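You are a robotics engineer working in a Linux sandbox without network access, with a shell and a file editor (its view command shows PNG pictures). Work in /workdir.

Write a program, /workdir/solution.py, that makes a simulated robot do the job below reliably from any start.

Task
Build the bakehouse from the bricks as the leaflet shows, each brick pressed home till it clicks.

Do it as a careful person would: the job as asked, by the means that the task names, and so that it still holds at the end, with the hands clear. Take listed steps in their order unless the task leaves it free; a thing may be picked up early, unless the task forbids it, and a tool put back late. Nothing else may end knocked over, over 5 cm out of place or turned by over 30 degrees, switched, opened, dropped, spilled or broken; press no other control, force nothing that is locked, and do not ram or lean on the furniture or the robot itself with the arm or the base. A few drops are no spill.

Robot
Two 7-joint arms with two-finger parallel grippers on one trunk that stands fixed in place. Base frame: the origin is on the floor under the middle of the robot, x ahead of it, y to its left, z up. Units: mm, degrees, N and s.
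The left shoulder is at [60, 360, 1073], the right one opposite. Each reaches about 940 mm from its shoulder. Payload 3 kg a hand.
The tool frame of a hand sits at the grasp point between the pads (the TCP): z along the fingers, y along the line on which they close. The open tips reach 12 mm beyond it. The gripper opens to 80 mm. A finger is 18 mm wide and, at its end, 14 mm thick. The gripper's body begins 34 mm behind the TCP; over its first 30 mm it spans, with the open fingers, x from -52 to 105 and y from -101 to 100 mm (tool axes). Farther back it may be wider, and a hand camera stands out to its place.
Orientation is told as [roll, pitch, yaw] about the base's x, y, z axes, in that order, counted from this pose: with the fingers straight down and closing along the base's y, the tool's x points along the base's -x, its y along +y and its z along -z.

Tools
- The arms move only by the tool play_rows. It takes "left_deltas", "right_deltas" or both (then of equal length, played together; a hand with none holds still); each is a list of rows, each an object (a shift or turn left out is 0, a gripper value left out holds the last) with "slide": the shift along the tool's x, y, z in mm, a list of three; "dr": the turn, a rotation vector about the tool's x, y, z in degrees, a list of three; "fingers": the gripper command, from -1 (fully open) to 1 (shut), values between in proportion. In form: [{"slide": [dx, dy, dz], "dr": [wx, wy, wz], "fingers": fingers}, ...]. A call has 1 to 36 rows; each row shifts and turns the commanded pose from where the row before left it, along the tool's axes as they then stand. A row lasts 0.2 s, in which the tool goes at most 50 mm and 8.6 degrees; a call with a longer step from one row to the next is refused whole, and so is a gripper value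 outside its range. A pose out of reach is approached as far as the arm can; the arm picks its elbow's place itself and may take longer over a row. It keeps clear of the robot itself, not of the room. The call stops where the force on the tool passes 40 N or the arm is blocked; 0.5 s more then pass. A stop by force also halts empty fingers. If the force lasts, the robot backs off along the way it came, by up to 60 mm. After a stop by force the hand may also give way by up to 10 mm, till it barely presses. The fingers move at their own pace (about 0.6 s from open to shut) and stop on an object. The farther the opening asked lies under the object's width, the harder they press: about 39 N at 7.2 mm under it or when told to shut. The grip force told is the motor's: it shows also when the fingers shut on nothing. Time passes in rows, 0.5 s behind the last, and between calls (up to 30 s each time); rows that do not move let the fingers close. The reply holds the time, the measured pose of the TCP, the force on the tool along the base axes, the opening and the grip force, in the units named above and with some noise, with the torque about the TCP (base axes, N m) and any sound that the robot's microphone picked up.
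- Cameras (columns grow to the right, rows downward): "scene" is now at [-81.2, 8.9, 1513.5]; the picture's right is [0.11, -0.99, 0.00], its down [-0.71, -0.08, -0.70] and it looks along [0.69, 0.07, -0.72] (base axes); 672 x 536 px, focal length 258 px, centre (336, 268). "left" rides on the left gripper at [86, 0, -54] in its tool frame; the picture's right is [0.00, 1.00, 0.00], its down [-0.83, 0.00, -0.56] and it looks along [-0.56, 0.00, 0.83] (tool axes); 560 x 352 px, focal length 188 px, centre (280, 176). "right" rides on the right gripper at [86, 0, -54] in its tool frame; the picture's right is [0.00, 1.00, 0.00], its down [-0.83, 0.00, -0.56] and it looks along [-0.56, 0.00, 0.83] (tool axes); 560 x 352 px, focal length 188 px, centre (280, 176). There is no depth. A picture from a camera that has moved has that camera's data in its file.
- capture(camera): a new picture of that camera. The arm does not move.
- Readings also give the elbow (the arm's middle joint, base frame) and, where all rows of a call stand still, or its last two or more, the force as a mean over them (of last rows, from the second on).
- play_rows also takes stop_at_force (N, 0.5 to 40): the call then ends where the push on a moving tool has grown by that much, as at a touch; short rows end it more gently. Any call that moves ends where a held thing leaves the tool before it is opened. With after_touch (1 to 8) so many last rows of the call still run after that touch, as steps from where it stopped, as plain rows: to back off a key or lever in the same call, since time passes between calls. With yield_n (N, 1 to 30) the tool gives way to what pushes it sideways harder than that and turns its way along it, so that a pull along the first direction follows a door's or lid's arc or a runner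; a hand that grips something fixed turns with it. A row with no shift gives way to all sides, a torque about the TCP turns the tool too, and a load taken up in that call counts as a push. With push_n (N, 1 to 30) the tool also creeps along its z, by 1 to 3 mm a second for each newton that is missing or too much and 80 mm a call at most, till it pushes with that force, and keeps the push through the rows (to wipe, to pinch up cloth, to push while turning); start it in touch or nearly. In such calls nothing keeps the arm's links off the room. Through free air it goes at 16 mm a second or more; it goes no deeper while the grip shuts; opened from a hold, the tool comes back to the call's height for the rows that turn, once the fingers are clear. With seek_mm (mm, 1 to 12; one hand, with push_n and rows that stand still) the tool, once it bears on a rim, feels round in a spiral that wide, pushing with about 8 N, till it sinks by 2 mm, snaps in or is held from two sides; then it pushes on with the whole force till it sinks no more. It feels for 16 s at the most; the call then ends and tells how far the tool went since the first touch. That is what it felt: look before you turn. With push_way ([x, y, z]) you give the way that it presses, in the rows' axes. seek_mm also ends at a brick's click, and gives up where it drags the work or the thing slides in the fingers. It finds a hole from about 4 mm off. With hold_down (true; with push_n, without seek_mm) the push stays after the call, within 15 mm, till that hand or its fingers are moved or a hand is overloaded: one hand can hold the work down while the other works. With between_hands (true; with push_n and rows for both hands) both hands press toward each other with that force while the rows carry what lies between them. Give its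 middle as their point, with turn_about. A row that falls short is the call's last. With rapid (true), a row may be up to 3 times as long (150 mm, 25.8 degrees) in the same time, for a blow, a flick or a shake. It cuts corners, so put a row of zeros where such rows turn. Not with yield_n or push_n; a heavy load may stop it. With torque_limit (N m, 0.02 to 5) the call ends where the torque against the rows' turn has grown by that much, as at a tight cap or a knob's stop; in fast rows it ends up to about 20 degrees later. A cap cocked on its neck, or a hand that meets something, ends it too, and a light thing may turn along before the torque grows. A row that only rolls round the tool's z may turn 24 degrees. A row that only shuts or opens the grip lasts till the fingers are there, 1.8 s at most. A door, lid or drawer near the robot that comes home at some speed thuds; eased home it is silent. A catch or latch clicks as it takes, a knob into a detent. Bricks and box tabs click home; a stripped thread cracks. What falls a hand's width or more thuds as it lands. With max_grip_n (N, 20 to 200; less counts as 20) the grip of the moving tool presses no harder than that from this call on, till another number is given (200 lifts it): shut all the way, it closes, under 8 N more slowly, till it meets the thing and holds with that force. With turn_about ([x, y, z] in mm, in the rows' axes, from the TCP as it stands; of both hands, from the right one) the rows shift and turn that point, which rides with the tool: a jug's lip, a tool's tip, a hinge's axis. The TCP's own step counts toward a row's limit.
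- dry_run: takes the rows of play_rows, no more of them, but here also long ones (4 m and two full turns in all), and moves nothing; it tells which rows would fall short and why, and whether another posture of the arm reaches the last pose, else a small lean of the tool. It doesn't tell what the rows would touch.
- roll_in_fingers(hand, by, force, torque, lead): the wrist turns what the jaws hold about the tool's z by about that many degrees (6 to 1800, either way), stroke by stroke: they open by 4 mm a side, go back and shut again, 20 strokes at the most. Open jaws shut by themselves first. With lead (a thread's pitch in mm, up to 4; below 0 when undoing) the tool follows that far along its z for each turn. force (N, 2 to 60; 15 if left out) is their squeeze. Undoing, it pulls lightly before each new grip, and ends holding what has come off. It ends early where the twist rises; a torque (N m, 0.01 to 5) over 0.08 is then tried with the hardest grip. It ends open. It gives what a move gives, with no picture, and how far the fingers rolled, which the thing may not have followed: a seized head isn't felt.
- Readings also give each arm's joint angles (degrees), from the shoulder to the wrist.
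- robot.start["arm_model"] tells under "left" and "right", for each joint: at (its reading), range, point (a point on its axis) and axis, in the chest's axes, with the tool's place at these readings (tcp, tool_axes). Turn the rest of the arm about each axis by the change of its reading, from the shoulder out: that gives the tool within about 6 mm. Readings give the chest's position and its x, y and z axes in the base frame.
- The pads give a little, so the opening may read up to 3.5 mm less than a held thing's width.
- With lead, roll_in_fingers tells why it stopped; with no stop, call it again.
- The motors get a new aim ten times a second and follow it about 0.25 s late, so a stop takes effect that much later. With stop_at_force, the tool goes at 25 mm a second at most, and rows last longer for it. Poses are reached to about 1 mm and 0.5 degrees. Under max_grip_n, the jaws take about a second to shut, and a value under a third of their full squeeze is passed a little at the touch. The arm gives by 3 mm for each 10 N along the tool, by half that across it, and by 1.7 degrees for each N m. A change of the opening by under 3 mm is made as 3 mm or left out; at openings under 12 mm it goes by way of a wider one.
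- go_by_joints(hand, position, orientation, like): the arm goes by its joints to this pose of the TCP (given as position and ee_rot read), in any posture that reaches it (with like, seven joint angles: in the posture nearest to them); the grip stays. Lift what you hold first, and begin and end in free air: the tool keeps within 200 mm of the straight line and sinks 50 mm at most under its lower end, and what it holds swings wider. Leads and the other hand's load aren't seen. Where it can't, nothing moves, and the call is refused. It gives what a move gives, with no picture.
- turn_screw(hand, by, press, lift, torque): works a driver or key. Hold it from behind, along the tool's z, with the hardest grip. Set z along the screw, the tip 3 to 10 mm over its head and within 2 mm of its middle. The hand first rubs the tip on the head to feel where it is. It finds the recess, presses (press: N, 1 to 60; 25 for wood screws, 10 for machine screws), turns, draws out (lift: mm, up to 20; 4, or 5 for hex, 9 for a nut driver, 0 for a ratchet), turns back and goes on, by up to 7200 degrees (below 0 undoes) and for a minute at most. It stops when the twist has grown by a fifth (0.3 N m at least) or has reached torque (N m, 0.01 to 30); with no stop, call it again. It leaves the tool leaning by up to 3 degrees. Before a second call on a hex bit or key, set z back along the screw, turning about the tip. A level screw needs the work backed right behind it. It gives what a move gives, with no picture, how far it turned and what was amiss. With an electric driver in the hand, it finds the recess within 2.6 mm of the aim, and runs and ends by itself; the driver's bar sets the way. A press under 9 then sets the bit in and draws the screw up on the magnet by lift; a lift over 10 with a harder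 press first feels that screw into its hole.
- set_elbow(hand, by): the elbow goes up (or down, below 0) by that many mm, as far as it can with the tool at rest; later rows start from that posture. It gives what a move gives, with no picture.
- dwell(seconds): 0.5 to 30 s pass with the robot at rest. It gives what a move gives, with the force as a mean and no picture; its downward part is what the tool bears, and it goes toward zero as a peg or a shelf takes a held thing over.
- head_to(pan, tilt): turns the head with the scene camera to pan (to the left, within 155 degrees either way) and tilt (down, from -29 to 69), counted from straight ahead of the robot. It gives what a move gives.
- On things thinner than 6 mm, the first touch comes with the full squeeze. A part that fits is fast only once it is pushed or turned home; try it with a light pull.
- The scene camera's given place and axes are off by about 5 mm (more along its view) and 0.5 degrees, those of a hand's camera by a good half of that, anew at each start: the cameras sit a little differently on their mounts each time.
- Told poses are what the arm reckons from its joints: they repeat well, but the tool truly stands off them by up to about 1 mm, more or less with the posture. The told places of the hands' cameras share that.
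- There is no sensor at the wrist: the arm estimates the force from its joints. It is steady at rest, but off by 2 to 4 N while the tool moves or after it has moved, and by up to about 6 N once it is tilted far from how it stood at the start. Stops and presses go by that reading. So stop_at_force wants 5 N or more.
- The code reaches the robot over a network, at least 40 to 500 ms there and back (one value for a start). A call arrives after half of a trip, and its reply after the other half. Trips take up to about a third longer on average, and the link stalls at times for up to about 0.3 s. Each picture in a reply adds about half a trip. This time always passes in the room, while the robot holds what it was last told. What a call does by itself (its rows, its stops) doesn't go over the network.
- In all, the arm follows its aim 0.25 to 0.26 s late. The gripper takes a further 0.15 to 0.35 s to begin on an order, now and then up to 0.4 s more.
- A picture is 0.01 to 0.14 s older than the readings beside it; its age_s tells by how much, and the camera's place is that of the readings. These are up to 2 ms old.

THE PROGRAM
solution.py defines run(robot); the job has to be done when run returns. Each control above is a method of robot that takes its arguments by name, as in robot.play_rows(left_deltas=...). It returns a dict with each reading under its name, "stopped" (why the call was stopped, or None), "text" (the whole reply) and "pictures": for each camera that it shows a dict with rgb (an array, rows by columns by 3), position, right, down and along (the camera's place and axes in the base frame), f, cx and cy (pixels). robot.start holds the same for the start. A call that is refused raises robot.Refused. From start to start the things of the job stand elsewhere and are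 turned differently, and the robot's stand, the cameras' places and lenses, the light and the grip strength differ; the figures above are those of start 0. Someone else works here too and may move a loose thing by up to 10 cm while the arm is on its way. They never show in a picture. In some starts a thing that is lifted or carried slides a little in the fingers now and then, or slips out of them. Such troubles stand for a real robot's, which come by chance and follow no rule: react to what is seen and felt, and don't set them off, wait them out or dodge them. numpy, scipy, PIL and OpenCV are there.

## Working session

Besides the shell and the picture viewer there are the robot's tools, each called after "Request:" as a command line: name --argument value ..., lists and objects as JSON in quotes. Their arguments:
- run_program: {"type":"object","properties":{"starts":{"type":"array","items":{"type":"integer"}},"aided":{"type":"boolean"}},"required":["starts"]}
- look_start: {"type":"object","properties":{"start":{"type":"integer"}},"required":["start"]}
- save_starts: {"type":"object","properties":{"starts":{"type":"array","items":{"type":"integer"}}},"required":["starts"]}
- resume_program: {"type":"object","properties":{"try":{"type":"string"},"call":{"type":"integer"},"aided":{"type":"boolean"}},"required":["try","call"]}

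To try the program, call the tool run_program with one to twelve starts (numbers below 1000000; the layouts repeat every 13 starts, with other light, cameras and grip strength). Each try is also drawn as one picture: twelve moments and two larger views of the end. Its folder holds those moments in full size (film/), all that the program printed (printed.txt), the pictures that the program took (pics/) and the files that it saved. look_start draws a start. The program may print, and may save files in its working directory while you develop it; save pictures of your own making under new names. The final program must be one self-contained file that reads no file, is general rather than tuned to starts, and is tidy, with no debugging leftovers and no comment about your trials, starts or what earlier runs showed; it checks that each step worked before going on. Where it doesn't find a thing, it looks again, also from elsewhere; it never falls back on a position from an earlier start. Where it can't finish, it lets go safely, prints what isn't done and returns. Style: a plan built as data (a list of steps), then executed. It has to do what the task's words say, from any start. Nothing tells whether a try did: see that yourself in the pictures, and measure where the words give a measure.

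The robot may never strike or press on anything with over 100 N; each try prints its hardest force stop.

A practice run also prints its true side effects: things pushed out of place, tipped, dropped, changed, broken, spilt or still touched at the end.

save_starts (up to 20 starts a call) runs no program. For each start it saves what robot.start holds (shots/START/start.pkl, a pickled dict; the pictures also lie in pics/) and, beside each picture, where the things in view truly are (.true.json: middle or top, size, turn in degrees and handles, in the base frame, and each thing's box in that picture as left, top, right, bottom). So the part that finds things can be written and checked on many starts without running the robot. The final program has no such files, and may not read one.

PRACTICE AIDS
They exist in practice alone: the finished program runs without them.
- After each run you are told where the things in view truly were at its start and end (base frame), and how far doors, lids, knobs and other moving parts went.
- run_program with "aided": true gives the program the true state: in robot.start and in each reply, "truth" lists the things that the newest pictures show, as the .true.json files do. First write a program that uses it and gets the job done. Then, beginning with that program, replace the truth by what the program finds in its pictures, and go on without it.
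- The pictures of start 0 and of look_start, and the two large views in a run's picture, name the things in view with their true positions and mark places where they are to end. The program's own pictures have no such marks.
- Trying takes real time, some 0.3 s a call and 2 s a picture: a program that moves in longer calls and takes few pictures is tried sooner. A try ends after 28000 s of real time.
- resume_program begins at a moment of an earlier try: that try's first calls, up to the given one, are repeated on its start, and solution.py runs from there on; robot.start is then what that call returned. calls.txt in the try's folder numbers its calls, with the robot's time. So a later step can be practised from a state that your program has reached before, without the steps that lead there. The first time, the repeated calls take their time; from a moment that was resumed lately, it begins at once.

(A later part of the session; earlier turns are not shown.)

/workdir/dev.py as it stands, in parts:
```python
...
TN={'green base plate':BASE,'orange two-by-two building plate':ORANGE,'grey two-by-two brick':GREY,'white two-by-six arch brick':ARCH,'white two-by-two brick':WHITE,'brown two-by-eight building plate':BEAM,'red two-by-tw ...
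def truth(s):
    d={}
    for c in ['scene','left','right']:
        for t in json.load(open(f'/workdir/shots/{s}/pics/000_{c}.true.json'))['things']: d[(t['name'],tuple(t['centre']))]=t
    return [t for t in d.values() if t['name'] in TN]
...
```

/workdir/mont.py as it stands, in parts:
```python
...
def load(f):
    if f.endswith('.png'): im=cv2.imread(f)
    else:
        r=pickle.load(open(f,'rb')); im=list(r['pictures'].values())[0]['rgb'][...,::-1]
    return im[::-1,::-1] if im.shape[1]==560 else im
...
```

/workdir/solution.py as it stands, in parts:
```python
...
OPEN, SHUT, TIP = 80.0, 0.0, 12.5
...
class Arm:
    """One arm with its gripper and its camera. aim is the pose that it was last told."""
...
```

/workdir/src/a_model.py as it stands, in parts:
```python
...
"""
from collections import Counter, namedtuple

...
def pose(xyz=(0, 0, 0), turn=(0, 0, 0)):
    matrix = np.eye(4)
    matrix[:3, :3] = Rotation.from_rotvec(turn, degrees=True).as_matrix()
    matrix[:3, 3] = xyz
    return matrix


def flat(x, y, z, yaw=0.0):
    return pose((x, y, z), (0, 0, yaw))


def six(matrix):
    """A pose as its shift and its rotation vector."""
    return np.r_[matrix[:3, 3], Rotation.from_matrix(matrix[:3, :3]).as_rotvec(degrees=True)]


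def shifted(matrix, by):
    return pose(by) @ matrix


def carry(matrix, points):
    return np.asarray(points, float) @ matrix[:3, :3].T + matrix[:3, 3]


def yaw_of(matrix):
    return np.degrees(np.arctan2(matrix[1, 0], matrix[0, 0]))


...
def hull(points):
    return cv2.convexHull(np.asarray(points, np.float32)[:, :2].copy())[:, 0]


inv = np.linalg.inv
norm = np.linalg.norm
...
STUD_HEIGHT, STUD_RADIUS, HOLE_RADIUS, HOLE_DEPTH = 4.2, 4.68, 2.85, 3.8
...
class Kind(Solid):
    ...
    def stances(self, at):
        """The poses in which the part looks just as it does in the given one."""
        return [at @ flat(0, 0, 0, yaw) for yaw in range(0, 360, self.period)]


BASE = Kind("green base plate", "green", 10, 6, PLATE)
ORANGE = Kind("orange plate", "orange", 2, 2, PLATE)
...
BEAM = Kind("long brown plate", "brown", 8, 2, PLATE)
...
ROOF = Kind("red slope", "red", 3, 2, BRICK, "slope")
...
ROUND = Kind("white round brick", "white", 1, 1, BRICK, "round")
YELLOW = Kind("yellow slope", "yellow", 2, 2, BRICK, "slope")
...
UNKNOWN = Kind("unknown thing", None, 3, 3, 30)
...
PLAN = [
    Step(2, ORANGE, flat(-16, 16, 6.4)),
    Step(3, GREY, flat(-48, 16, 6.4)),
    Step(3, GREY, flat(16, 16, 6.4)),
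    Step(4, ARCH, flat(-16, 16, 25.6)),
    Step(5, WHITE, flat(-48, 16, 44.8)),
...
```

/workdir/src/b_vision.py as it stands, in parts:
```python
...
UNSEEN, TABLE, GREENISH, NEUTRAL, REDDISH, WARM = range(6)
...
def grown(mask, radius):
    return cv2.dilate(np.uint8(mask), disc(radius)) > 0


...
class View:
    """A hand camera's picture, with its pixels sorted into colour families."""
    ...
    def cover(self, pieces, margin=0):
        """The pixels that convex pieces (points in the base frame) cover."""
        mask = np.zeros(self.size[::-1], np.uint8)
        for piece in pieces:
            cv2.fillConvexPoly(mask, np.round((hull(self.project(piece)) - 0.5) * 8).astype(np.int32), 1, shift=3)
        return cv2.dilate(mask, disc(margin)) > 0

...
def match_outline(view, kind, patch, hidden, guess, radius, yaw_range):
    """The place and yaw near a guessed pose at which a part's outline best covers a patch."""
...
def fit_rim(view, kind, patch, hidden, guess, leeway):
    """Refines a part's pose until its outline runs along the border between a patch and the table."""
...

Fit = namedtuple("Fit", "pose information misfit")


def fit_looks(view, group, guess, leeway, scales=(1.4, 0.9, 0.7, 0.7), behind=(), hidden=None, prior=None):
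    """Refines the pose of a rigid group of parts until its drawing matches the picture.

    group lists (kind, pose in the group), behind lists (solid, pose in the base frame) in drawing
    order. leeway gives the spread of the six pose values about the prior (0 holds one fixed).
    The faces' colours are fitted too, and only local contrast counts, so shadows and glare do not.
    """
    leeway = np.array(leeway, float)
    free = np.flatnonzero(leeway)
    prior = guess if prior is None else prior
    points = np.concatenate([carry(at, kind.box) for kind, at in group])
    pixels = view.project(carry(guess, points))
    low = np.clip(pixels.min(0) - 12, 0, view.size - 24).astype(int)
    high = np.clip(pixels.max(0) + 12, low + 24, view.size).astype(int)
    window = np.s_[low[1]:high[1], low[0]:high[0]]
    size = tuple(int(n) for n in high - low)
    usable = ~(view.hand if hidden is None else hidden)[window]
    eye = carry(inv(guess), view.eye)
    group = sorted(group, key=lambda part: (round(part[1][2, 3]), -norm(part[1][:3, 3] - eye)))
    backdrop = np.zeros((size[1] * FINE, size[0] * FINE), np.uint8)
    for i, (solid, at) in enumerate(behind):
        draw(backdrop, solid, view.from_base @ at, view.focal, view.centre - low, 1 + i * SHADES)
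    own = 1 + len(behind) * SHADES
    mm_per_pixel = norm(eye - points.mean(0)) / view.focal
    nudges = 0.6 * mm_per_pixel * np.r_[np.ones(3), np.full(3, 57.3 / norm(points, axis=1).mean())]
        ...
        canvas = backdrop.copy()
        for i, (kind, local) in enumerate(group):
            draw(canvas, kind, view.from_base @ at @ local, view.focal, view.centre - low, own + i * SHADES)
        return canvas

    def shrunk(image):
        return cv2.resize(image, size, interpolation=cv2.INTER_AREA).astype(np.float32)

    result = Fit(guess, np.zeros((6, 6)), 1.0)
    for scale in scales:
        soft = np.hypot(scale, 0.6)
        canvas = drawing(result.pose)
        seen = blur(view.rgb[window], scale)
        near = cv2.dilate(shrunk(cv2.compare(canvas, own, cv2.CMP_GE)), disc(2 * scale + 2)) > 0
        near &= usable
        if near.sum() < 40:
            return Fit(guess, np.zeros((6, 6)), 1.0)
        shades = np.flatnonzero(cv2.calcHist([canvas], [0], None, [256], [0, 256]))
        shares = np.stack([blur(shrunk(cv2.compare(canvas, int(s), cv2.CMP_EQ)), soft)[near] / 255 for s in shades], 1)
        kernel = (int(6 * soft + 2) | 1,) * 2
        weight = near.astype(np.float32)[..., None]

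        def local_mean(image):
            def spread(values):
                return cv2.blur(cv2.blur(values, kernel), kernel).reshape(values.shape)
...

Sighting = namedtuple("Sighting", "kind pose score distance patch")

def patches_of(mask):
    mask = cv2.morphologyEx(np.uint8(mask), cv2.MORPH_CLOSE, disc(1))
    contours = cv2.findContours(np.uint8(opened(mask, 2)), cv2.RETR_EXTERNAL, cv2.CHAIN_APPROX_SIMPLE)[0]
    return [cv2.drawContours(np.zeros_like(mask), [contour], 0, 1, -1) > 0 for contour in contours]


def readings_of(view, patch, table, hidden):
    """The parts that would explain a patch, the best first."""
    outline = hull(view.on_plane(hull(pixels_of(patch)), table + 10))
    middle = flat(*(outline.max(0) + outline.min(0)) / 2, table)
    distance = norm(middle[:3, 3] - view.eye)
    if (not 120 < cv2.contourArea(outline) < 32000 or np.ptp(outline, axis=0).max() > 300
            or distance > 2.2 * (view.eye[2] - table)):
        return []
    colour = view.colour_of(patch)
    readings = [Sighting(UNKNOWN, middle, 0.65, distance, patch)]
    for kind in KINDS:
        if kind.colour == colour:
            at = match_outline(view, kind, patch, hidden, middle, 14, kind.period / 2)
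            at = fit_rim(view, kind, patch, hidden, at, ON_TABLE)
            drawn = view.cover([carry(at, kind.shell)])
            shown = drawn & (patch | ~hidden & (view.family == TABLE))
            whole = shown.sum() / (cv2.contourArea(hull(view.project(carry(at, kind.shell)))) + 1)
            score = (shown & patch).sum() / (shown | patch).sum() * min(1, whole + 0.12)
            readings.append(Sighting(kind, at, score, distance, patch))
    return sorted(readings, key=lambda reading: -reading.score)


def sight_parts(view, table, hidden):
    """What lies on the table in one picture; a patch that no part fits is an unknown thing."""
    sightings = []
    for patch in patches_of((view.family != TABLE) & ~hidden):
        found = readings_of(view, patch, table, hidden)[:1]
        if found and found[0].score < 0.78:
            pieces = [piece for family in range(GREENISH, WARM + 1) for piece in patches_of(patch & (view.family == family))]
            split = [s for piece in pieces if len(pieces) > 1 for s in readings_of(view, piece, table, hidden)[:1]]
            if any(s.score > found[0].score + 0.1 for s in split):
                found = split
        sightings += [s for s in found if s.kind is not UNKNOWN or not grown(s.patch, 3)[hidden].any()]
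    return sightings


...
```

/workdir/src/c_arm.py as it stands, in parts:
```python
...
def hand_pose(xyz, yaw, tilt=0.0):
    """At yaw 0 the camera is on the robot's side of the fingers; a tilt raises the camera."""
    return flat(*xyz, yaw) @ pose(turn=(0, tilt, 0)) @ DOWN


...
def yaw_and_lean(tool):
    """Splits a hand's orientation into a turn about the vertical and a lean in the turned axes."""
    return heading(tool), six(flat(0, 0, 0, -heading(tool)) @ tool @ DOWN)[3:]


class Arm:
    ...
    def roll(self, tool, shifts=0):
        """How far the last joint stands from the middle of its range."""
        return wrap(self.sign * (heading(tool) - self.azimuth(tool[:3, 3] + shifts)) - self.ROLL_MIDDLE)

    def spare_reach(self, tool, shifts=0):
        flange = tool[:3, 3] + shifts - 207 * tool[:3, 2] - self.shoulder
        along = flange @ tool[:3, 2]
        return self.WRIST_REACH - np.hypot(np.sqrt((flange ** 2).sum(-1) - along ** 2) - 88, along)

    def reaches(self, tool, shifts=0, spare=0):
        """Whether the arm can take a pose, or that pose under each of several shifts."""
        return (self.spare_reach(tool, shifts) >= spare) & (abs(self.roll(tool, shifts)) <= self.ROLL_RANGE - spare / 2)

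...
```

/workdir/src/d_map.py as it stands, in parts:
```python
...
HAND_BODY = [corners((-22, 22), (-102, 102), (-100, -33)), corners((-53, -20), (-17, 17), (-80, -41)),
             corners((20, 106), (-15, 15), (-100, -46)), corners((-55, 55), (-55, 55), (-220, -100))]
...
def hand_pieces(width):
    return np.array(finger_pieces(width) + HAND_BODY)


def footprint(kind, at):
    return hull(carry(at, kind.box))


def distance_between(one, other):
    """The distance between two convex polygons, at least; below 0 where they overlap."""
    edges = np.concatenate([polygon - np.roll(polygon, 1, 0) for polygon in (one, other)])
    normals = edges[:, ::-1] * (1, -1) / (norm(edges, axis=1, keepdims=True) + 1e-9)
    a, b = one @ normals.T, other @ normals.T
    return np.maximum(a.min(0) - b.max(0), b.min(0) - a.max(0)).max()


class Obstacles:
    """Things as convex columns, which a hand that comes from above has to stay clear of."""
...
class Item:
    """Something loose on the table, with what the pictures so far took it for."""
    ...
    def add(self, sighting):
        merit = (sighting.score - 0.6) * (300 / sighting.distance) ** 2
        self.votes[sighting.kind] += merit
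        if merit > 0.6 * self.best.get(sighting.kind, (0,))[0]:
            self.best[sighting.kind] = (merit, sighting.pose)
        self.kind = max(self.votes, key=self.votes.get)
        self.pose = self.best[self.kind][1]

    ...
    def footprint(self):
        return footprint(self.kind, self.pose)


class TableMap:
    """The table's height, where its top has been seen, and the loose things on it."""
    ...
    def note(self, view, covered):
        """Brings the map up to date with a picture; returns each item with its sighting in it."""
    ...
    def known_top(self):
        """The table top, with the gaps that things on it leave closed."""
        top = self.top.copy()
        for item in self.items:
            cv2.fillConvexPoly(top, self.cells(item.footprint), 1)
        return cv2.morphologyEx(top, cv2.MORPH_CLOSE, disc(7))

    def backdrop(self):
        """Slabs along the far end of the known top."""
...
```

View /workdir/pics/a.png

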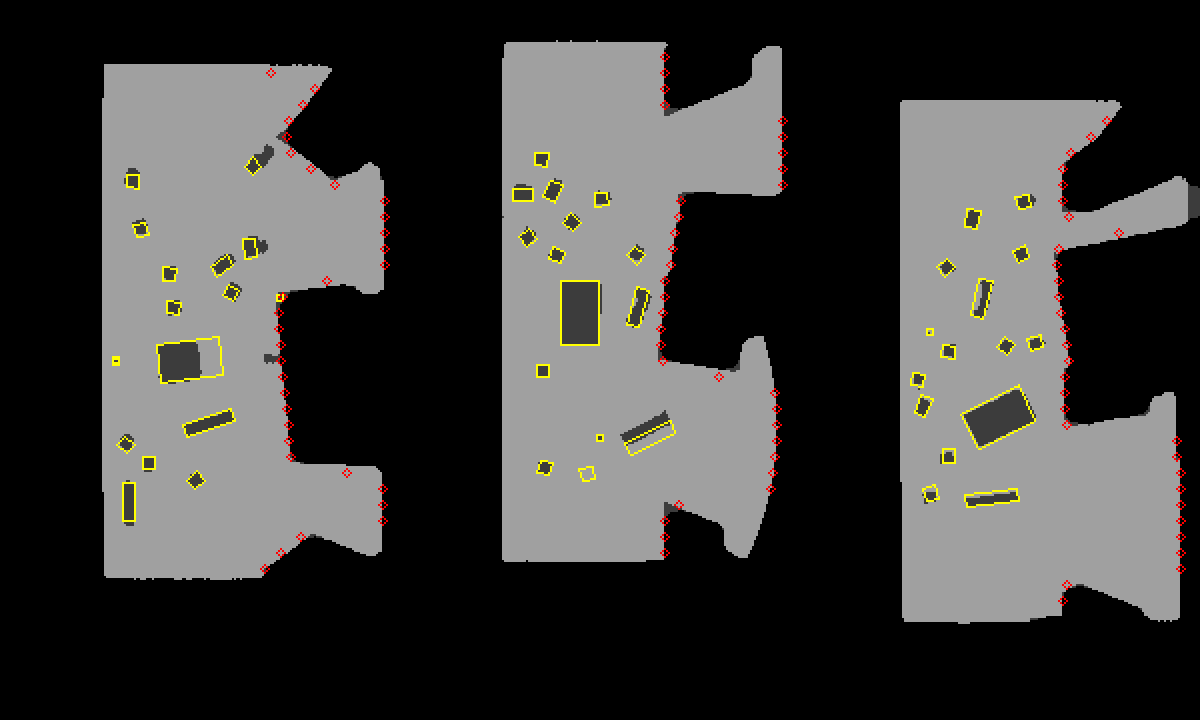

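```bash
cd /workdir && python - <<'E'
s=open('src/b_vision.py').read()
s=s.replace('Sighting = namedtuple("Sighting", "kind pose score distance patch")','Sighting = namedtuple("Sighting", "kind pose score distance patch cut")')
s=s.replace('''    readings = [Sighting(UNKNOWN, middle, 0.65, distance, patch)]''','''    cut = grown(patch, 3)[hidden].any()
    readings = [Sighting(UNKNOWN, middle, 0.65, distance, patch, cut)]''')
s=s.replace("Sighting(kind, at, score, distance, patch))","Sighting(kind, at, score, distance, patch, cut))")
s=s.replace("if s.kind is not UNKNOWN or not grown(s.patch, 3)[hidden].any()]","if not s.cut or s.score > 0.78 and s.kind is not ROUND]")
s+='''

def measure(view, group, guess, hidden, leeway, radius=15):
    """Finds the first part of a group, with the rest on it, near a guessed pose."""
    kind = group[0][0]
    near = view.cover([carry(guess, kind.shell)])
    stuff = view.family == GREENISH if kind is BASE else view.family != TABLE
    patches = [patch for patch in patches_of(stuff & ~hidden) if (patch & near).sum() > 0.15 * patch.sum()]
    if not patches:
        return NO_FIT
    patch = np.any(patches, 0) & stuff
    outside = hidden | (view.family != TABLE) & ~patch
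    rough = match_outline(view, kind, patch, outside, guess, radius, 9)
    rough = fit_rim(view, kind, patch, outside, rough, leeway)
    return fit_looks(view, group, rough, leeway, (2.4, 1.8, 1.3, 0.9, 0.7, 0.7), hidden=hidden, prior=guess)
'''
s=s.replace('''Fit = namedtuple("Fit", "pose information misfit")
''','''Fit = namedtuple("Fit", "pose information misfit")
NO_FIT = Fit(None, None, 1.0)
''').replace("            return Fit(guess, np.zeros((6, 6)), 1.0)","            return Fit(guess, None, 1.0)").replace("result = Fit(guess, np.zeros((6, 6)), 1.0)","result = Fit(guess, None, 1.0)")
s=s.replace("    usable = ~(view.hand if hidden is None else hidden)[window]","    usable = ~hidden[window]").replace("def fit_looks(view, group, guess, leeway, scales=(1.4, 0.9, 0.7, 0.7), behind=(), hidden=None, prior=None):","def fit_looks(view, group, guess, leeway, scales, hidden, behind=(), prior=None):")
open('src/b_vision.py','w').write(s)
s=open('src/d_map.py').read()
s=s.replace("* (300 / sighting.distance) ** 2","* (300 / sighting.distance) ** 2 * (0.15 if sighting.cut else 1)")
open('src/d_map.py','w').write(s)
E
cat > src/e_planner.py <<'E'
# ------------------------------------------------------------------------------------------
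# Deciding what to do next

Grip = namedtuple("Grip", "hand tilt cost")
Pick = namedtuple("Pick", "cost arm start grip")
Carry = namedtuple("Carry", "arm item hand start goal step")
Drag = namedtuple("Drag", "arm item hand width shift")
FINGER_ROOM, MOAT = 4.5, 22.0
TIP_GAP = {ORANGE: 2.5, BEAM: 1.0, ROOF: 3.0, YELLOW: 3.0}


def opening(kind):
    return 2 * (kind.half[1] + FINGER_ROOM)


def tip_drop(tilt):
    """How far the lowest edge of tilted finger tips lies under the TCP."""
    return TIP * np.cos(np.radians(tilt)) + 9 * np.sin(np.radians(tilt))


@lru_cache(None)
def grips_of(kind):
    """Hand poses in a part's frame. The fingers close across its width, their tips above the studs it will sit on."""
    grips = []
    itself = Obstacles([(kind, np.eye(4))])
    slope = kind.form == "slope"
    offsets = (0,) if kind is ROUND else (0, -24, 24) if kind.half[0] > 40 else (0, -4, 4)
    for turn, tilt, offset in product((0, 180) if slope else (0,), (0, 15, 25, 35, 45), offsets):
        gap = min(TIP_GAP.get(kind, 6.5), 3 if tilt > 15 else np.inf)
        hand = hand_pose((offset - 4 * slope, 0, gap + tip_drop(tilt)), turn, tilt)
        if itself.gap(hand, np.array(HAND_BODY)) > 1.5:
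            grips.append(Grip(hand, tilt, tilt / 10 + abs(offset) / 6))
    return grips


def backed_off(hand):
    """The pose from which the hand takes its last look at what it will grip."""
    return hand @ pose((0, 0, -55))


class Planner:
    """Knows the table and the house so far, and picks the next carry or drag."""

    def __init__(self, arms, table):
        self.arms, self.table = arms, table
        self.base = None
        self.built = []

    @property
    def remaining(self):
        return PLAN[len(self.built):]

    @property
    def loose(self):
        return [item for item in self.table.items if item is not self.base]

    def house(self, base, steps):
        return [(step.kind, base @ step.at) for step in steps]

    def obstacles(self, without=None, base=None, steps=None):
        things = [(item.kind, item.pose) for item in self.loose if item is not without] + self.table.backdrop()
        if self.base and without is not self.base:
            base = self.base.pose if base is None else base
            things += [(BASE, base)] + self.house(base, self.built if steps is None else steps)
        return Obstacles(things)

    def candidates(self, kind):
        """The items that may be of a kind, the likeliest first."""
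        def belief(item):
            return item.votes[kind] / (sum(item.votes.values()) + 0.1)

        return sorted((item for item in self.loose if item.votes[kind] > 0), key=lambda item: -belief(item))

    def step_for(self, item):
        return next((step for step in self.remaining if step.kind is item.kind), None)

    @staticmethod
    @lru_cache(None)
    def fittings(index):
        """For each grip that clears the house at a step: its cost, and the part's and the hand's pose on the plate."""
        step = PLAN[index]
        house = Obstacles((earlier.kind, earlier.at) for earlier in PLAN[:index])
        pieces = hand_pieces(opening(step.kind))
        result = {}
        for grip in grips_of(step.kind):
            if grip.tilt <= 15 and abs(grip.hand[0, 3]) < 10:
                for at in step.kind.stances(step.at):
                    gap = house.gap(at @ grip.hand, pieces)
                    if gap > 2.5:
                        result.setdefault(id(grip), []).append((8 / gap, at, at @ grip.hand))
        return result

    def picks(self, kind, at, obstacles):
        """The ways in which a part that lies at a pose can be gripped, the best first."""
        picks, pieces = [], hand_pieces(opening(kind))
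        for start, grip in product(kind.stances(at), grips_of(kind)):
            hand = start @ grip.hand
            arms = [arm for arm in self.arms if arm.reaches(hand) and arm.reaches(backed_off(hand))]
            gap = obstacles.gap(hand, pieces) if arms else 0
            for arm in arms if gap > 1 else ():
                stay = min(norm(six(inv(arm.aim) @ backed_off(hand))) / 100, 0.8)
                strain = max(0, 1 - arm.spare_reach(hand) / 20) + (arm.roll(hand) / arm.ROLL_RANGE) ** 6
                picks.append(Pick(grip.cost + 5 / gap + stay + 0.5 * strain, arm, start, grip))
        return sorted(picks, key=lambda pick: pick.cost)

    def direct(self, item, at, step, base, steps):
        """The carry from a pose straight to a step's place, if there is one."""
        fittings = self.fittings(next(i for i, other in enumerate(PLAN) if other is step))
        best = (np.inf, None)
        for pick in self.picks(step.kind, at, self.obstacles(item, base, steps)):
            for cost, goal, hand in fittings.get(id(pick.grip), ()):
                hand = base @ hand
                if pick.cost + cost < best[0] and pick.arm.reaches(hand):
                    cost += pick.cost + (pick.arm.roll(hand) / pick.arm.ROLL_RANGE) ** 4
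                    if cost < best[0]:
                        best = (cost, Carry(pick.arm, item, pick.start @ pick.grip.hand, pick.start, goal, step))
        return best[1]

    def placers(self, index, base, shifts=0, spare=0):
        """For each arm, whether it reaches a step's place."""
        hands = [hand for options in self.fittings(index).values() for _, _, hand in options]
        return np.array([np.any([arm.reaches(base @ hand, shifts, spare) for hand in hands], 0) for arm in self.arms])

    def in_the_way(self, item, shift):
        """The other things that lie on an item's way, or too near where it ends."""
        goal = item.footprint + shift[:2]
        way = hull(np.r_[item.footprint, goal])
        return [other for other in self.loose if other is not item and (
            distance_between(other.footprint, goal) < MOAT - 8 * (not shift.any())
            or shift.any() and distance_between(other.footprint, way) < 8)]

    def on_the_top(self, outline, shifts):
        """For each shift, whether an outline lies well within the table top."""
        inside = cv2.distanceTransform(self.table.known_top(), cv2.DIST_L2, 3) * self.table.CELL
        cells = np.clip(self.table.cells(outline + shifts[:, None, :2]), 0, np.subtract(self.table.SHAPE, 1))
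        return inside[cells[..., 1], cells[..., 0]].min(1) > 20

    def site_shift(self):
        """Where to the base plate is best slid so that the arms can build on it with the fewest extra moves."""
        shifts = np.array([(x, y, 0) for x in range(-300, 101, 20) for y in range(-400, 401, 20)], float)
        moved = shifts.any(1)
        cost = np.where(moved & ~self.on_the_top(self.base.footprint, shifts), np.inf, moved + norm(shifts, axis=1) / 300)
        taken = []
        for index in range(len(self.built), len(PLAN)):
            can = self.placers(index, self.base.pose, shifts, 14 * moved)
            item = next((item for item in self.candidates(PLAN[index].kind) if item not in taken), None)
            taken.append(item)
            far = np.array([norm(item.pose[:2, 3] - arm.shoulder[:2]) if item else 0 for arm in self.arms])
            extra = (far > 770) * (1.0 if far.min() < 770 else 0.5 * (far > far.min()))
            cost += np.where(can, extra[:, None], np.inf).min(0)
        best = (np.inf, None)
        for i in np.argsort(cost):
            if cost[i] >= best[0]:
                break
            total = cost[i] + len(self.in_the_way(self.base, shifts[i]))
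            if total < best[0]:
                best = (total, shifts[i])
        return best[1]

    def spots(self, item, site):
        """Free poses on the table for a part, the nearest first; they keep clear of the plate and its way."""
        others = [other.footprint for other in self.loose if other is not item]
        plate = footprint(BASE, site)
        zones = [(outline, 26) for outline in others] + [(plate, 50), (hull(np.r_[plate, self.base.footprint]), 24)]
        free = self.table.known_top()
        for outline, _ in zones:
            cv2.fillConvexPoly(free, self.table.cells(outline), 0)
        room = cv2.distanceTransform(free, cv2.DIST_L2, 3)[::3, ::3] * self.table.CELL
        rows, columns = np.nonzero(room > 22 + min(item.kind.half))
        places = self.table.CORNER + 3 * self.table.CELL * np.c_[columns, rows]
        cost = norm(places - item.pose[:2, 3], axis=1) - 2 * np.minimum(room[rows, columns], 35 + max(item.kind.half))
        nearest = np.min([norm(places - arm.shoulder[:2], axis=1) for arm in self.arms], 0)
        for i in np.argsort(cost):
            for turn in (0, 30, -30, 60, -60, 90, -90, 135, -135, 180) if 480 < nearest[i] < 745 else ():
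                at = flat(*places[i], self.table.height, yaw_of(item.pose) + turn)
                outline = footprint(item.kind, at)
                if all(distance_between(outline, zone) > margin for zone, margin in zones):
                    yield at

    def set_aside(self, item, site, picks=None, avoid=None):
        """A carry to a free spot: one from which the part can be built in later, if there is any."""
        step, obstacles = self.step_for(item), self.obstacles(item)
        picks = self.picks(item.kind, item.pose, obstacles) if picks is None else picks
        if not picks:
            return None
        index = next((i for i, other in enumerate(PLAN) if other is step), None)
        placers = [arm for arm, can in zip(self.arms, self.placers(index, site)) if can] if step else self.arms
        pieces, fallback, tries = hand_pieces(opening(item.kind)), None, 0
        for at in self.spots(item, site):
            near = any(norm(at[:2, 3] - arm.shoulder[:2]) < 755 for arm in placers)
            if (fallback and not near) or (avoid is not None and distance_between(footprint(item.kind, at), avoid) < 24):
                continue
            for pick in picks[:12]:
                goal = at @ inv(item.pose) @ pick.start
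                hand = goal @ pick.grip.hand
                if pick.arm.reaches(hand, spare=6) and obstacles.gap(hand, pieces) > 5:
                    move = Carry(pick.arm, item, pick.start @ pick.grip.hand, pick.start, goal, None)
                    if step is None or near and self.direct(item, at, step, site, PLAN[:index]):
                        return move
                    fallback, tries = fallback or move, tries + near
                    break
            if tries > 150:
                break
        return fallback

    def drag(self, item, shift):
        """A way to slide an item by pressing the finger tips on it."""
        if item is self.base:
            width, points = 56, [(u, v) for u in (0, -40, 40) for v in (0, -28, 28)]
            things = self.house(item.pose, self.built)
        else:
            width, points = SHUT, [(8 - item.kind.half[0] if item.kind.form == "slope" else 0, 0)]
            things = []
        pieces, others, own = hand_pieces(width), self.obstacles(item), Obstacles(things)
        best = (np.inf, None)
        for arm, point, tilt, yaw in product(self.arms, points, (0, 15, 25, 35, 45), range(0, 360, 30)):
            place = carry(item.pose, (*point, item.kind.height + STUD_HEIGHT + tip_drop(tilt)))
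            hand = hand_pose(place, yaw_of(item.pose) + yaw, tilt)
            tips = carry(inv(item.pose) @ hand, [(0, side * (width / 2 + 7), 0) for side in (-1, 1)])
            cost = (tilt / 15 + norm(point) / 30 + (arm.roll(hand) / arm.ROLL_RANGE) ** 4
                    + min(norm(six(inv(arm.aim) @ backed_off(hand))) / 100, 0.8))
            if (cost < best[0] and (item is not self.base or (abs(tips[:, :2]) < np.subtract(BASE.half, 6)).all())
                    and arm.reaches(hand, np.array([0 * shift, shift]), 4).all() and arm.reaches(backed_off(hand))
                    and own.gap(hand, pieces) > 4
                    and all(others.gap(shifted(hand, s * shift), pieces) > 2 for s in np.linspace(0, 1, 9))):
                best = (cost, Drag(arm, item, hand, width, shift))
        return best[1]

    def bring_nearer(self, item, site):
        """Slides a part that no grip reaches toward the robot, or first clears its way."""
        options = []
        for angle, length in product(range(105, 256, 15), (40, 60, 80, 110)):
            shift = length * np.array([np.cos(np.radians(angle)), np.sin(np.radians(angle)), 0])
            way = hull(np.r_[item.footprint, item.footprint + shift[:2]])
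            if (distance_between(way, self.base.footprint) > 10 and self.on_the_top(item.footprint, shift[None])[0]
                    and any(min(pick.arm.spare_reach(pick.start @ pick.grip.hand), 10) == 10
                            for pick in self.picks(item.kind, shifted(item.pose, shift), Obstacles([])))):
                blockers = self.in_the_way(item, shift)
                options.append((len(blockers), length, angle, shift, blockers, way))
        for _, _, _, shift, blockers, way in sorted(options, key=lambda option: option[:3]):
            move = self.set_aside(blockers[0], site, avoid=way) if blockers else self.drag(item, shift)
            if move:
                return move
        return None

    def move_away(self, item, site):
        """Any move that gets a part toward a better spot: a carry, clearing its neighbours, or a drag."""
        move = self.set_aside(item, site)
        if move is None and self.picks(item.kind, item.pose, Obstacles(self.table.backdrop())):
            around = sorted((other for other in self.loose if other is not item),
                            key=lambda other: distance_between(other.footprint, item.footprint))
            near = [other for other in around if distance_between(other.footprint, item.footprint) < 75]
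            room = footprint(UNKNOWN, item.pose @ np.diag([3.0, 3.0, 1, 1]))
            move = next(filter(None, (self.set_aside(other, site, avoid=room) for other in near)), None)
        return move or self.bring_nearer(item, site)

    def next_move(self, item):
        """The next thing to do toward building an item in as the next step."""
        shift = self.site_shift()
        if shift is None:
            return None
        site = shifted(self.base.pose, shift)
        blockers = self.in_the_way(self.base, shift)
        blockers.sort(key=lambda other: min(norm(other.pose[:3, 3] - arm.aim[:3, 3]) for arm in self.arms))
        move = next(filter(None, (self.move_away(other, site) for other in blockers)), None)
        if move or shift.any():
            return move or self.drag(self.base, shift)
        step, after = self.remaining[0], PLAN[:len(self.built) + 1]
        for other in self.loose:
            if (other is not item and self.step_for(other) and distance_between(other.footprint, self.base.footprint) < 110
                    and not self.picks(other.kind, other.pose, self.obstacles(other, steps=after))):
                move = move or self.set_aside(other, site)
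        return move or self.direct(item, item.pose, step, site, self.built) or self.move_away(item, site)
E
sed -i 's/^from collections import Counter, namedtuple/from collections import Counter, namedtuple\nfrom functools import lru_cache\nfrom itertools import product/' src/a_model.py
cat > simplan.py <<'E'
from dev import *
class FakeRobot:
    def __init__(s,st): s.start=st
def world(s,rng=None):
    st=pickle.load(open(f'shots/{s}/start.pkl','rb'));r=FakeRobot(st)
    arms=[Arm(r,x) for x in('left','right')];m=TableMap(740)
    for c in ('left','right'):
        v=View(st['pictures'][c],np.eye(4),80);m.note(v,v.hand)
    m.items=[]
    for t in truth(s):
        m.items.append(Item(Sighting(TN[t['name']],flat(*t['centre'][:2],740,t['yaw']),0.9,300,None,False)))
    top=m.known_top();rows=np.flatnonzero(top.any(1));first=np.median([np.argmax(top[r]) for r in rows[20:-20]]).astype(int)
    m.top[rows[0]:rows[-1],first:m.cells(np.array([935.,0]))[0]]=1
    p=Planner(arms,m);p.base=[i for i in m.items if i.kind is BASE][0]
    if rng is not None:
        for _ in range(3):
            it=m.items[rng.integers(15)] if _ else p.base
            for k in range(50):
                d=rng.uniform(-70,70,2);new=shifted(it.pose,(*d,0))@flat(0,0,0,rng.uniform(-180,180) if it is not p.base or k<25 else 0)
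                f=footprint(it.kind,new)
                if f[:,0].min()>560 and f[:,0].max()<935 and all(distance_between(f,o.footprint)>8 for o in m.items if o is not it): it.pose=new;break
    return p
def sim(s,rng=None,verbose=False):
    p=world(s,rng);log=[];t0=time.time()
    while p.remaining and len(log)<45:
        step=p.remaining[0];item=p.candidates(step.kind)[0]
        mv=p.next_move(item)
        if mv is None: log.append('STUCK '+step.kind.name);break
        a=mv.arm;tilt=round(norm(yaw_and_lean(mv.hand)[1]))
        for o in p.arms: o.aim=hand_pose((450,420*o.sign,1000),0)
        if isinstance(mv,Drag):
            mv.item.pose=shifted(mv.item.pose,mv.shift);log.append(f"{a.side[0]}DRAG:{mv.item.kind.name[:9]}/{tilt}>{mv.item.pose[0,3]:.0f},{mv.item.pose[1,3]:.0f}");a.aim=shifted(mv.hand,mv.shift)
        elif mv.step:
            p.table.items.remove(mv.item);p.built.append(step);log.append(a.side[0].upper()+(f'/{tilt}' if tilt else ''));a.aim=p.base.pose@mv.goal@inv(mv.start)@mv.hand
        else:
            d=norm(mv.goal[:2,3]-mv.start[:2,3]);mv.item.pose=mv.goal;log.append(f"{a.side[0]}:{mv.item.kind.name[:9]}/{tilt}/{d:.0f}");a.aim=mv.goal@inv(mv.start)@mv.hand
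    print(s,len(log),f'{time.time()-t0:.0f}s',' '.join(log),flush=True)
if __name__=='__main__':
    for s in range(int(sys.argv[1]),int(sys.argv[2])): sim(s,np.random.default_rng(s) if s>12 else None)
E
python simplan.py 0 13
```

```text
Traceback (most recent call last):
  File "/workdir/simplan.py", line 39, in <module>
    for s in range(int(sys.argv[1]),int(sys.argv[2])): sim(s,np.random.default_rng(s) if s>12 else None)
                                                       ~~~^^^^^^^^^^^^^^^^^^^^^^^^^^^^^^^^^^^^^^^^^^^^^^
  File "/workdir/simplan.py", line 27, in sim
    mv=p.next_move(item)
  File "<string>", line 1107, in next_move
  File "<string>", line 998, in site_shift
ValueError: operands could not be broadcast together with shapes (861,) (2,) (861,) 
```

```bash
cd /workdir && wc -l src/* && python - <<'E'
from dev import *
for i,s in enumerate(PLAN):
    house=Obstacles((e.kind,e.at) for e in PLAN[:i]);pieces=hand_pieces(opening(s.kind));o=[]
    for g in grips_of(s.kind):
        if g.tilt<=15 and abs(g.hand[0,3])<10 and s.kind is not ROUND and i in (1,4,7,8,11,13):
            o.append(f"t{g.tilt} x{g.hand[0,3]:.0f} "+','.join(f"{house.gap(at@g.hand,pieces):.0f}" for at in s.kind.stances(s.at)))
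    print(s.kind.name,len(grips_of(s.kind)),sum(map(len,Planner.fittings(i).values())),' | '.join(o))
E
```

```text
  175 src/a_model.py
  399 src/b_vision.py
  128 src/c_arm.py
  146 src/d_map.py
  273 src/e_planner.py
 1121 total
orange plate 15 24 
grey brick 15 12 t0 x0 7,-5,7,-5 | t0 x-4 11,-5,4,-5 | t0 x4 4,-5,11,-5 | t15 x0 9,-5,4,-5 | t15 x-4 13,-5,4,-5 | t15 x4 5,-5,8,-5
grey brick 15 12 
white arch 13 4 
white brick 15 12 t0 x0 5,2,5,2 | t0 x-4 5,2,5,2 | t0 x4 5,2,5,2 | t15 x0 4,2,4,2 | t15 x-4 4,2,4,2 | t15 x4 4,2,4,2
white brick 15 12 
long brown plate 13 4 
red brick 15 12 t0 x0 5,2,5,2 | t0 x-4 5,2,5,2 | t0 x4 5,2,5,2 | t15 x0 4,2,4,2 | t15 x-4 4,2,4,2 | t15 x4 4,2,4,2
red slope 30 12 t0 x-4 4 | t0 x-8 4 | t0 x0 4 | t15 x-4 4 | t15 x-8 4 | t15 x0 4 | t0 x-4 4 | t0 x-8 4 | t0 x0 4 | t15 x-4 4 | t15 x-8 4 | t15 x0 4
red slope 30 12 
black brick 15 12 
brown brick 15 5 t0 x0 -6,-1,-6,1 | t0 x-4 -10,-1,-2,1 | t0 x4 -2,-1,-10,1 | t15 x0 3,-13,-19,6 | t15 x-4 -1,-9,-15,5 | t15 x4 7,-17,-23,7
white round brick 5 0 
yellow slope 30 1 t0 x-4 -5 | t0 x-8 -7 | t0 x0 -3 | t15 x-4 -0 | t15 x-8 -3 | t15 x0 4 | t0 x-4 -5 | t0 x-8 -7 | t0 x0 -3 | t15 x-4 -13 | t15 x-8 -15 | t15 x0 -11
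```

```bash
cd /workdir; ls; wc -l src/*; cat build.sh; cat src/a_model.py
```

```text
__pycache__
build.sh
col.py
colrows.pkl
dev.py
geo.py
gm.py
lib0.py
mont.py
pics
probes
rectleaf.py
runs
shots
simplan.py
solution.py
src
start0
t1.py
t10.py
t2.py
t3.py
t4.py
t5.py
t6.py
t7.py
t8.py
t9.py
vis0.py
  175 src/a_model.py
  399 src/b_vision.py
  128 src/c_arm.py
  146 src/d_map.py
  273 src/e_planner.py
 1121 total
#!/bin/bash
# usage: build.sh [extra files...]
cd /workdir
python - "$@" <<'P'
import glob,sys
parts=[open(f).read().strip('\n') for f in sorted(glob.glob('src/[a-y]_*.py'))+sys.argv[1:]]
open('solution.py','w').write('\n\n\n'.join(parts)+'\n')
P
python -m py_compile solution.py
"""Builds the brick bakehouse of the leaflet with two arms and their hand cameras.

Units are mm and degrees. A pose is a 4 x 4 matrix. A part's frame sits in the middle of its
underside, x along its length (down the slope, if it has one) and z up.
"""
from collections import Counter, namedtuple
from functools import lru_cache
from itertools import product

import cv2
import numpy as np
from scipy.optimize import least_squares
from scipy.spatial import ConvexHull
from scipy.spatial.transform import Rotation

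# ------------------------------------------------------------------------------------------
# Geometry


def pose(xyz=(0, 0, 0), turn=(0, 0, 0)):
    matrix = np.eye(4)
    matrix[:3, :3] = Rotation.from_rotvec(turn, degrees=True).as_matrix()
    matrix[:3, 3] = xyz
    return matrix


def flat(x, y, z, yaw=0.0):
    return pose((x, y, z), (0, 0, yaw))


def six(matrix):
    """A pose as its shift and its rotation vector."""
    return np.r_[matrix[:3, 3], Rotation.from_matrix(matrix[:3, :3]).as_rotvec(degrees=True)]


def shifted(matrix, by):
    return pose(by) @ matrix


def carry(matrix, points):
    return np.asarray(points, float) @ matrix[:3, :3].T + matrix[:3, 3]


def yaw_of(matrix):
    return np.degrees(np.arctan2(matrix[1, 0], matrix[0, 0]))


def wrap(angle, period=360.0):
    return (angle + period / 2) % period - period / 2


def corners(xs, ys, zs):
    return np.array([(x, y, z) for x in xs for y in ys for z in zs], float)


def hull(points):
    return cv2.convexHull(np.asarray(points, np.float32)[:, :2].copy())[:, 0]


inv = np.linalg.inv
norm = np.linalg.norm

# ------------------------------------------------------------------------------------------
# The parts

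PITCH, BRICK, PLATE, PLAY, LIP = 16.0, 19.2, 6.4, 0.2, 3.4
STUD_HEIGHT, STUD_RADIUS, HOLE_RADIUS, HOLE_DEPTH = 4.2, 4.68, 2.85, 3.8
TOP, SIDES, SLANT, STUD_WALLS, STUD_TOP, HOLE_WALL, HOLE_FLOOR, SHADES = 0, 1, 5, 6, 10, 11, 12, 13
CIRCLE = np.array([(np.cos(a), np.sin(a), 0) for a in np.linspace(0, 2 * np.pi, 17)])


class Solid:
    """Faces in drawing order, each with the number of the shade it takes."""

    def __init__(self):
        self.faces = []
        self.holes = np.zeros((0, 3))

    def add(self, polygons, shade):
        polygons = np.array(polygons, float)
        normal = np.cross(polygons[0], np.roll(polygons[0], -1, 0)).sum(0)
        self.faces.append((polygons, normal, shade))

    def add_prism(self, profile, y0, y1):
        """A profile in x and z, anticlockwise, drawn out along y."""
        edges = list(zip(profile, profile[1:] + profile[:1]))
        for (x0, z0), (x1, z1) in sorted(edges, key=lambda e: -e[1][0] + e[0][0]):
            shade = (SIDES + 2 + (z1 > z0) if x0 == x1 else TOP if z0 == z1 and x1 < x0 else SLANT)
            self.add([[(x0, y0, z0), (x0, y1, z0), (x1, y1, z1), (x1, y0, z1)]], shade)
        self.add([[(x, y0, z) for x, z in profile]], SIDES)
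        self.add([[(x, y1, z) for x, z in profile[::-1]]], SIDES + 1)
        return self

    def add_cylinders(self, feet, radius, height, wall_shade, top_shade):
        rim, up = feet[:, None] + CIRCLE * radius, np.array([0, 0, height])
        for i in range(16):
            self.add(np.stack([rim[:, i], rim[:, i + 1], rim[:, i + 1] + up, rim[:, i] + up], 1),
                     wall_shade + i // 4)
        self.add(rim[:, :-1] + up, top_shade)


class Kind(Solid):
    """One kind of part: its looks and its measures."""

    def __init__(self, name, colour, long, wide, height, form="block"):
        super().__init__()
        self.name, self.colour, self.height, self.form = name, colour, height, form
        self.half = a, b = long * PITCH / 2 - PLAY, wide * PITCH / 2 - PLAY
        self.period = {"slope": 360, "round": 30}.get(form, 90 if long == wide else 180)
        columns = 1 if form == "slope" else long
        studs = np.array([((i - (long - 1) / 2) * PITCH, (j - (wide - 1) / 2) * PITCH, height)
                          for i in range(columns) for j in range(wide)])
        if form == "round":
            self.add_cylinders(np.zeros((1, 3)), a, height, SIDES, TOP)
        else:
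            profile = [(-a, 0), (a, 0), (a, height), (-a, height)]
            if form == "slope":
                profile[2:3] = [(a, LIP), (PITCH - PLAY - a, height)]
            if form == "arch":
                profile[1:1] = [(-32 * np.cos(t), 12.8 * np.sin(t)) for t in np.linspace(0, np.pi, 11)]
            self.add_prism(profile, -b, b)
        self.add_cylinders(studs, STUD_RADIUS, STUD_HEIGHT, STUD_WALLS, STUD_TOP)
        self.holes = studs + (0, 0, STUD_HEIGHT)
        self.add(self.holes[:, None] + CIRCLE[:-1] * HOLE_RADIUS, HOLE_WALL)
        points = np.concatenate([polygons.reshape(-1, 3) for polygons, _, _ in self.faces])
        self.shell = points[ConvexHull(points).vertices]
        top = height + STUD_HEIGHT
        self.box = corners((-a, a), (-b, b), (0, top))
        low, ridge = (LIP + 1, 13 - a) if form == "slope" else (top, 0)
        self.column = np.array([(x, y, z) for y in (-b, b)
                                for x, z in ((-a, -200), (a, -200), (a, low), (ridge, top), (-a, top))])
        self.slant = np.array([top - low, 0, a - ridge]) / np.hypot(top - low, a - ridge)

    def stances(self, at):
        """The poses in which the part looks just as it does in the given one."""
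        return [at @ flat(0, 0, 0, yaw) for yaw in range(0, 360, self.period)]


BASE = Kind("green base plate", "green", 10, 6, PLATE)
ORANGE = Kind("orange plate", "orange", 2, 2, PLATE)
GREY = Kind("grey brick", "grey", 2, 2, BRICK)
ARCH = Kind("white arch", "white", 6, 2, BRICK, "arch")
WHITE = Kind("white brick", "white", 2, 2, BRICK)
BEAM = Kind("long brown plate", "brown", 8, 2, PLATE)
RED = Kind("red brick", "red", 2, 2, BRICK)
ROOF = Kind("red slope", "red", 3, 2, BRICK, "slope")
BLACK = Kind("black brick", "black", 2, 2, BRICK)
BROWN = Kind("brown brick", "brown", 2, 2, BRICK)
ROUND = Kind("white round brick", "white", 1, 1, BRICK, "round")
YELLOW = Kind("yellow slope", "yellow", 2, 2, BRICK, "slope")
KINDS = [BASE, ORANGE, GREY, ARCH, WHITE, BEAM, RED, ROOF, BLACK, BROWN, ROUND, YELLOW]
UNKNOWN = Kind("unknown thing", None, 3, 3, 30)
PAD = Solid().add_prism([(-9, -5), (9, -5), (9, 12.5), (-9, 12.5)], -4.7, 4.7)

# ------------------------------------------------------------------------------------------
# The plan: the leaflet's steps on the base plate, each part with its pose in the plate's frame

Step = namedtuple("Step", "number kind at")
PLAN = [
    Step(2, ORANGE, flat(-16, 16, 6.4)),
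    Step(3, GREY, flat(-48, 16, 6.4)),
    Step(3, GREY, flat(16, 16, 6.4)),
    Step(4, ARCH, flat(-16, 16, 25.6)),
    Step(5, WHITE, flat(-48, 16, 44.8)),
    Step(5, WHITE, flat(16, 16, 44.8)),
    Step(6, BEAM, flat(-16, 16, 64.0)),
    Step(7, RED, flat(-16, 16, 70.4)),
    Step(7, ROOF, flat(-56, 16, 70.4, 180)),
    Step(7, ROOF, flat(24, 16, 70.4)),
    Step(8, BLACK, flat(-16, 16, 89.6)),
    Step(9, BROWN, flat(64, -32, 6.4)),
    Step(10, ROUND, flat(-8, 24, 108.8)),
    Step(10, YELLOW, flat(64, -32, 25.6)),
]
```

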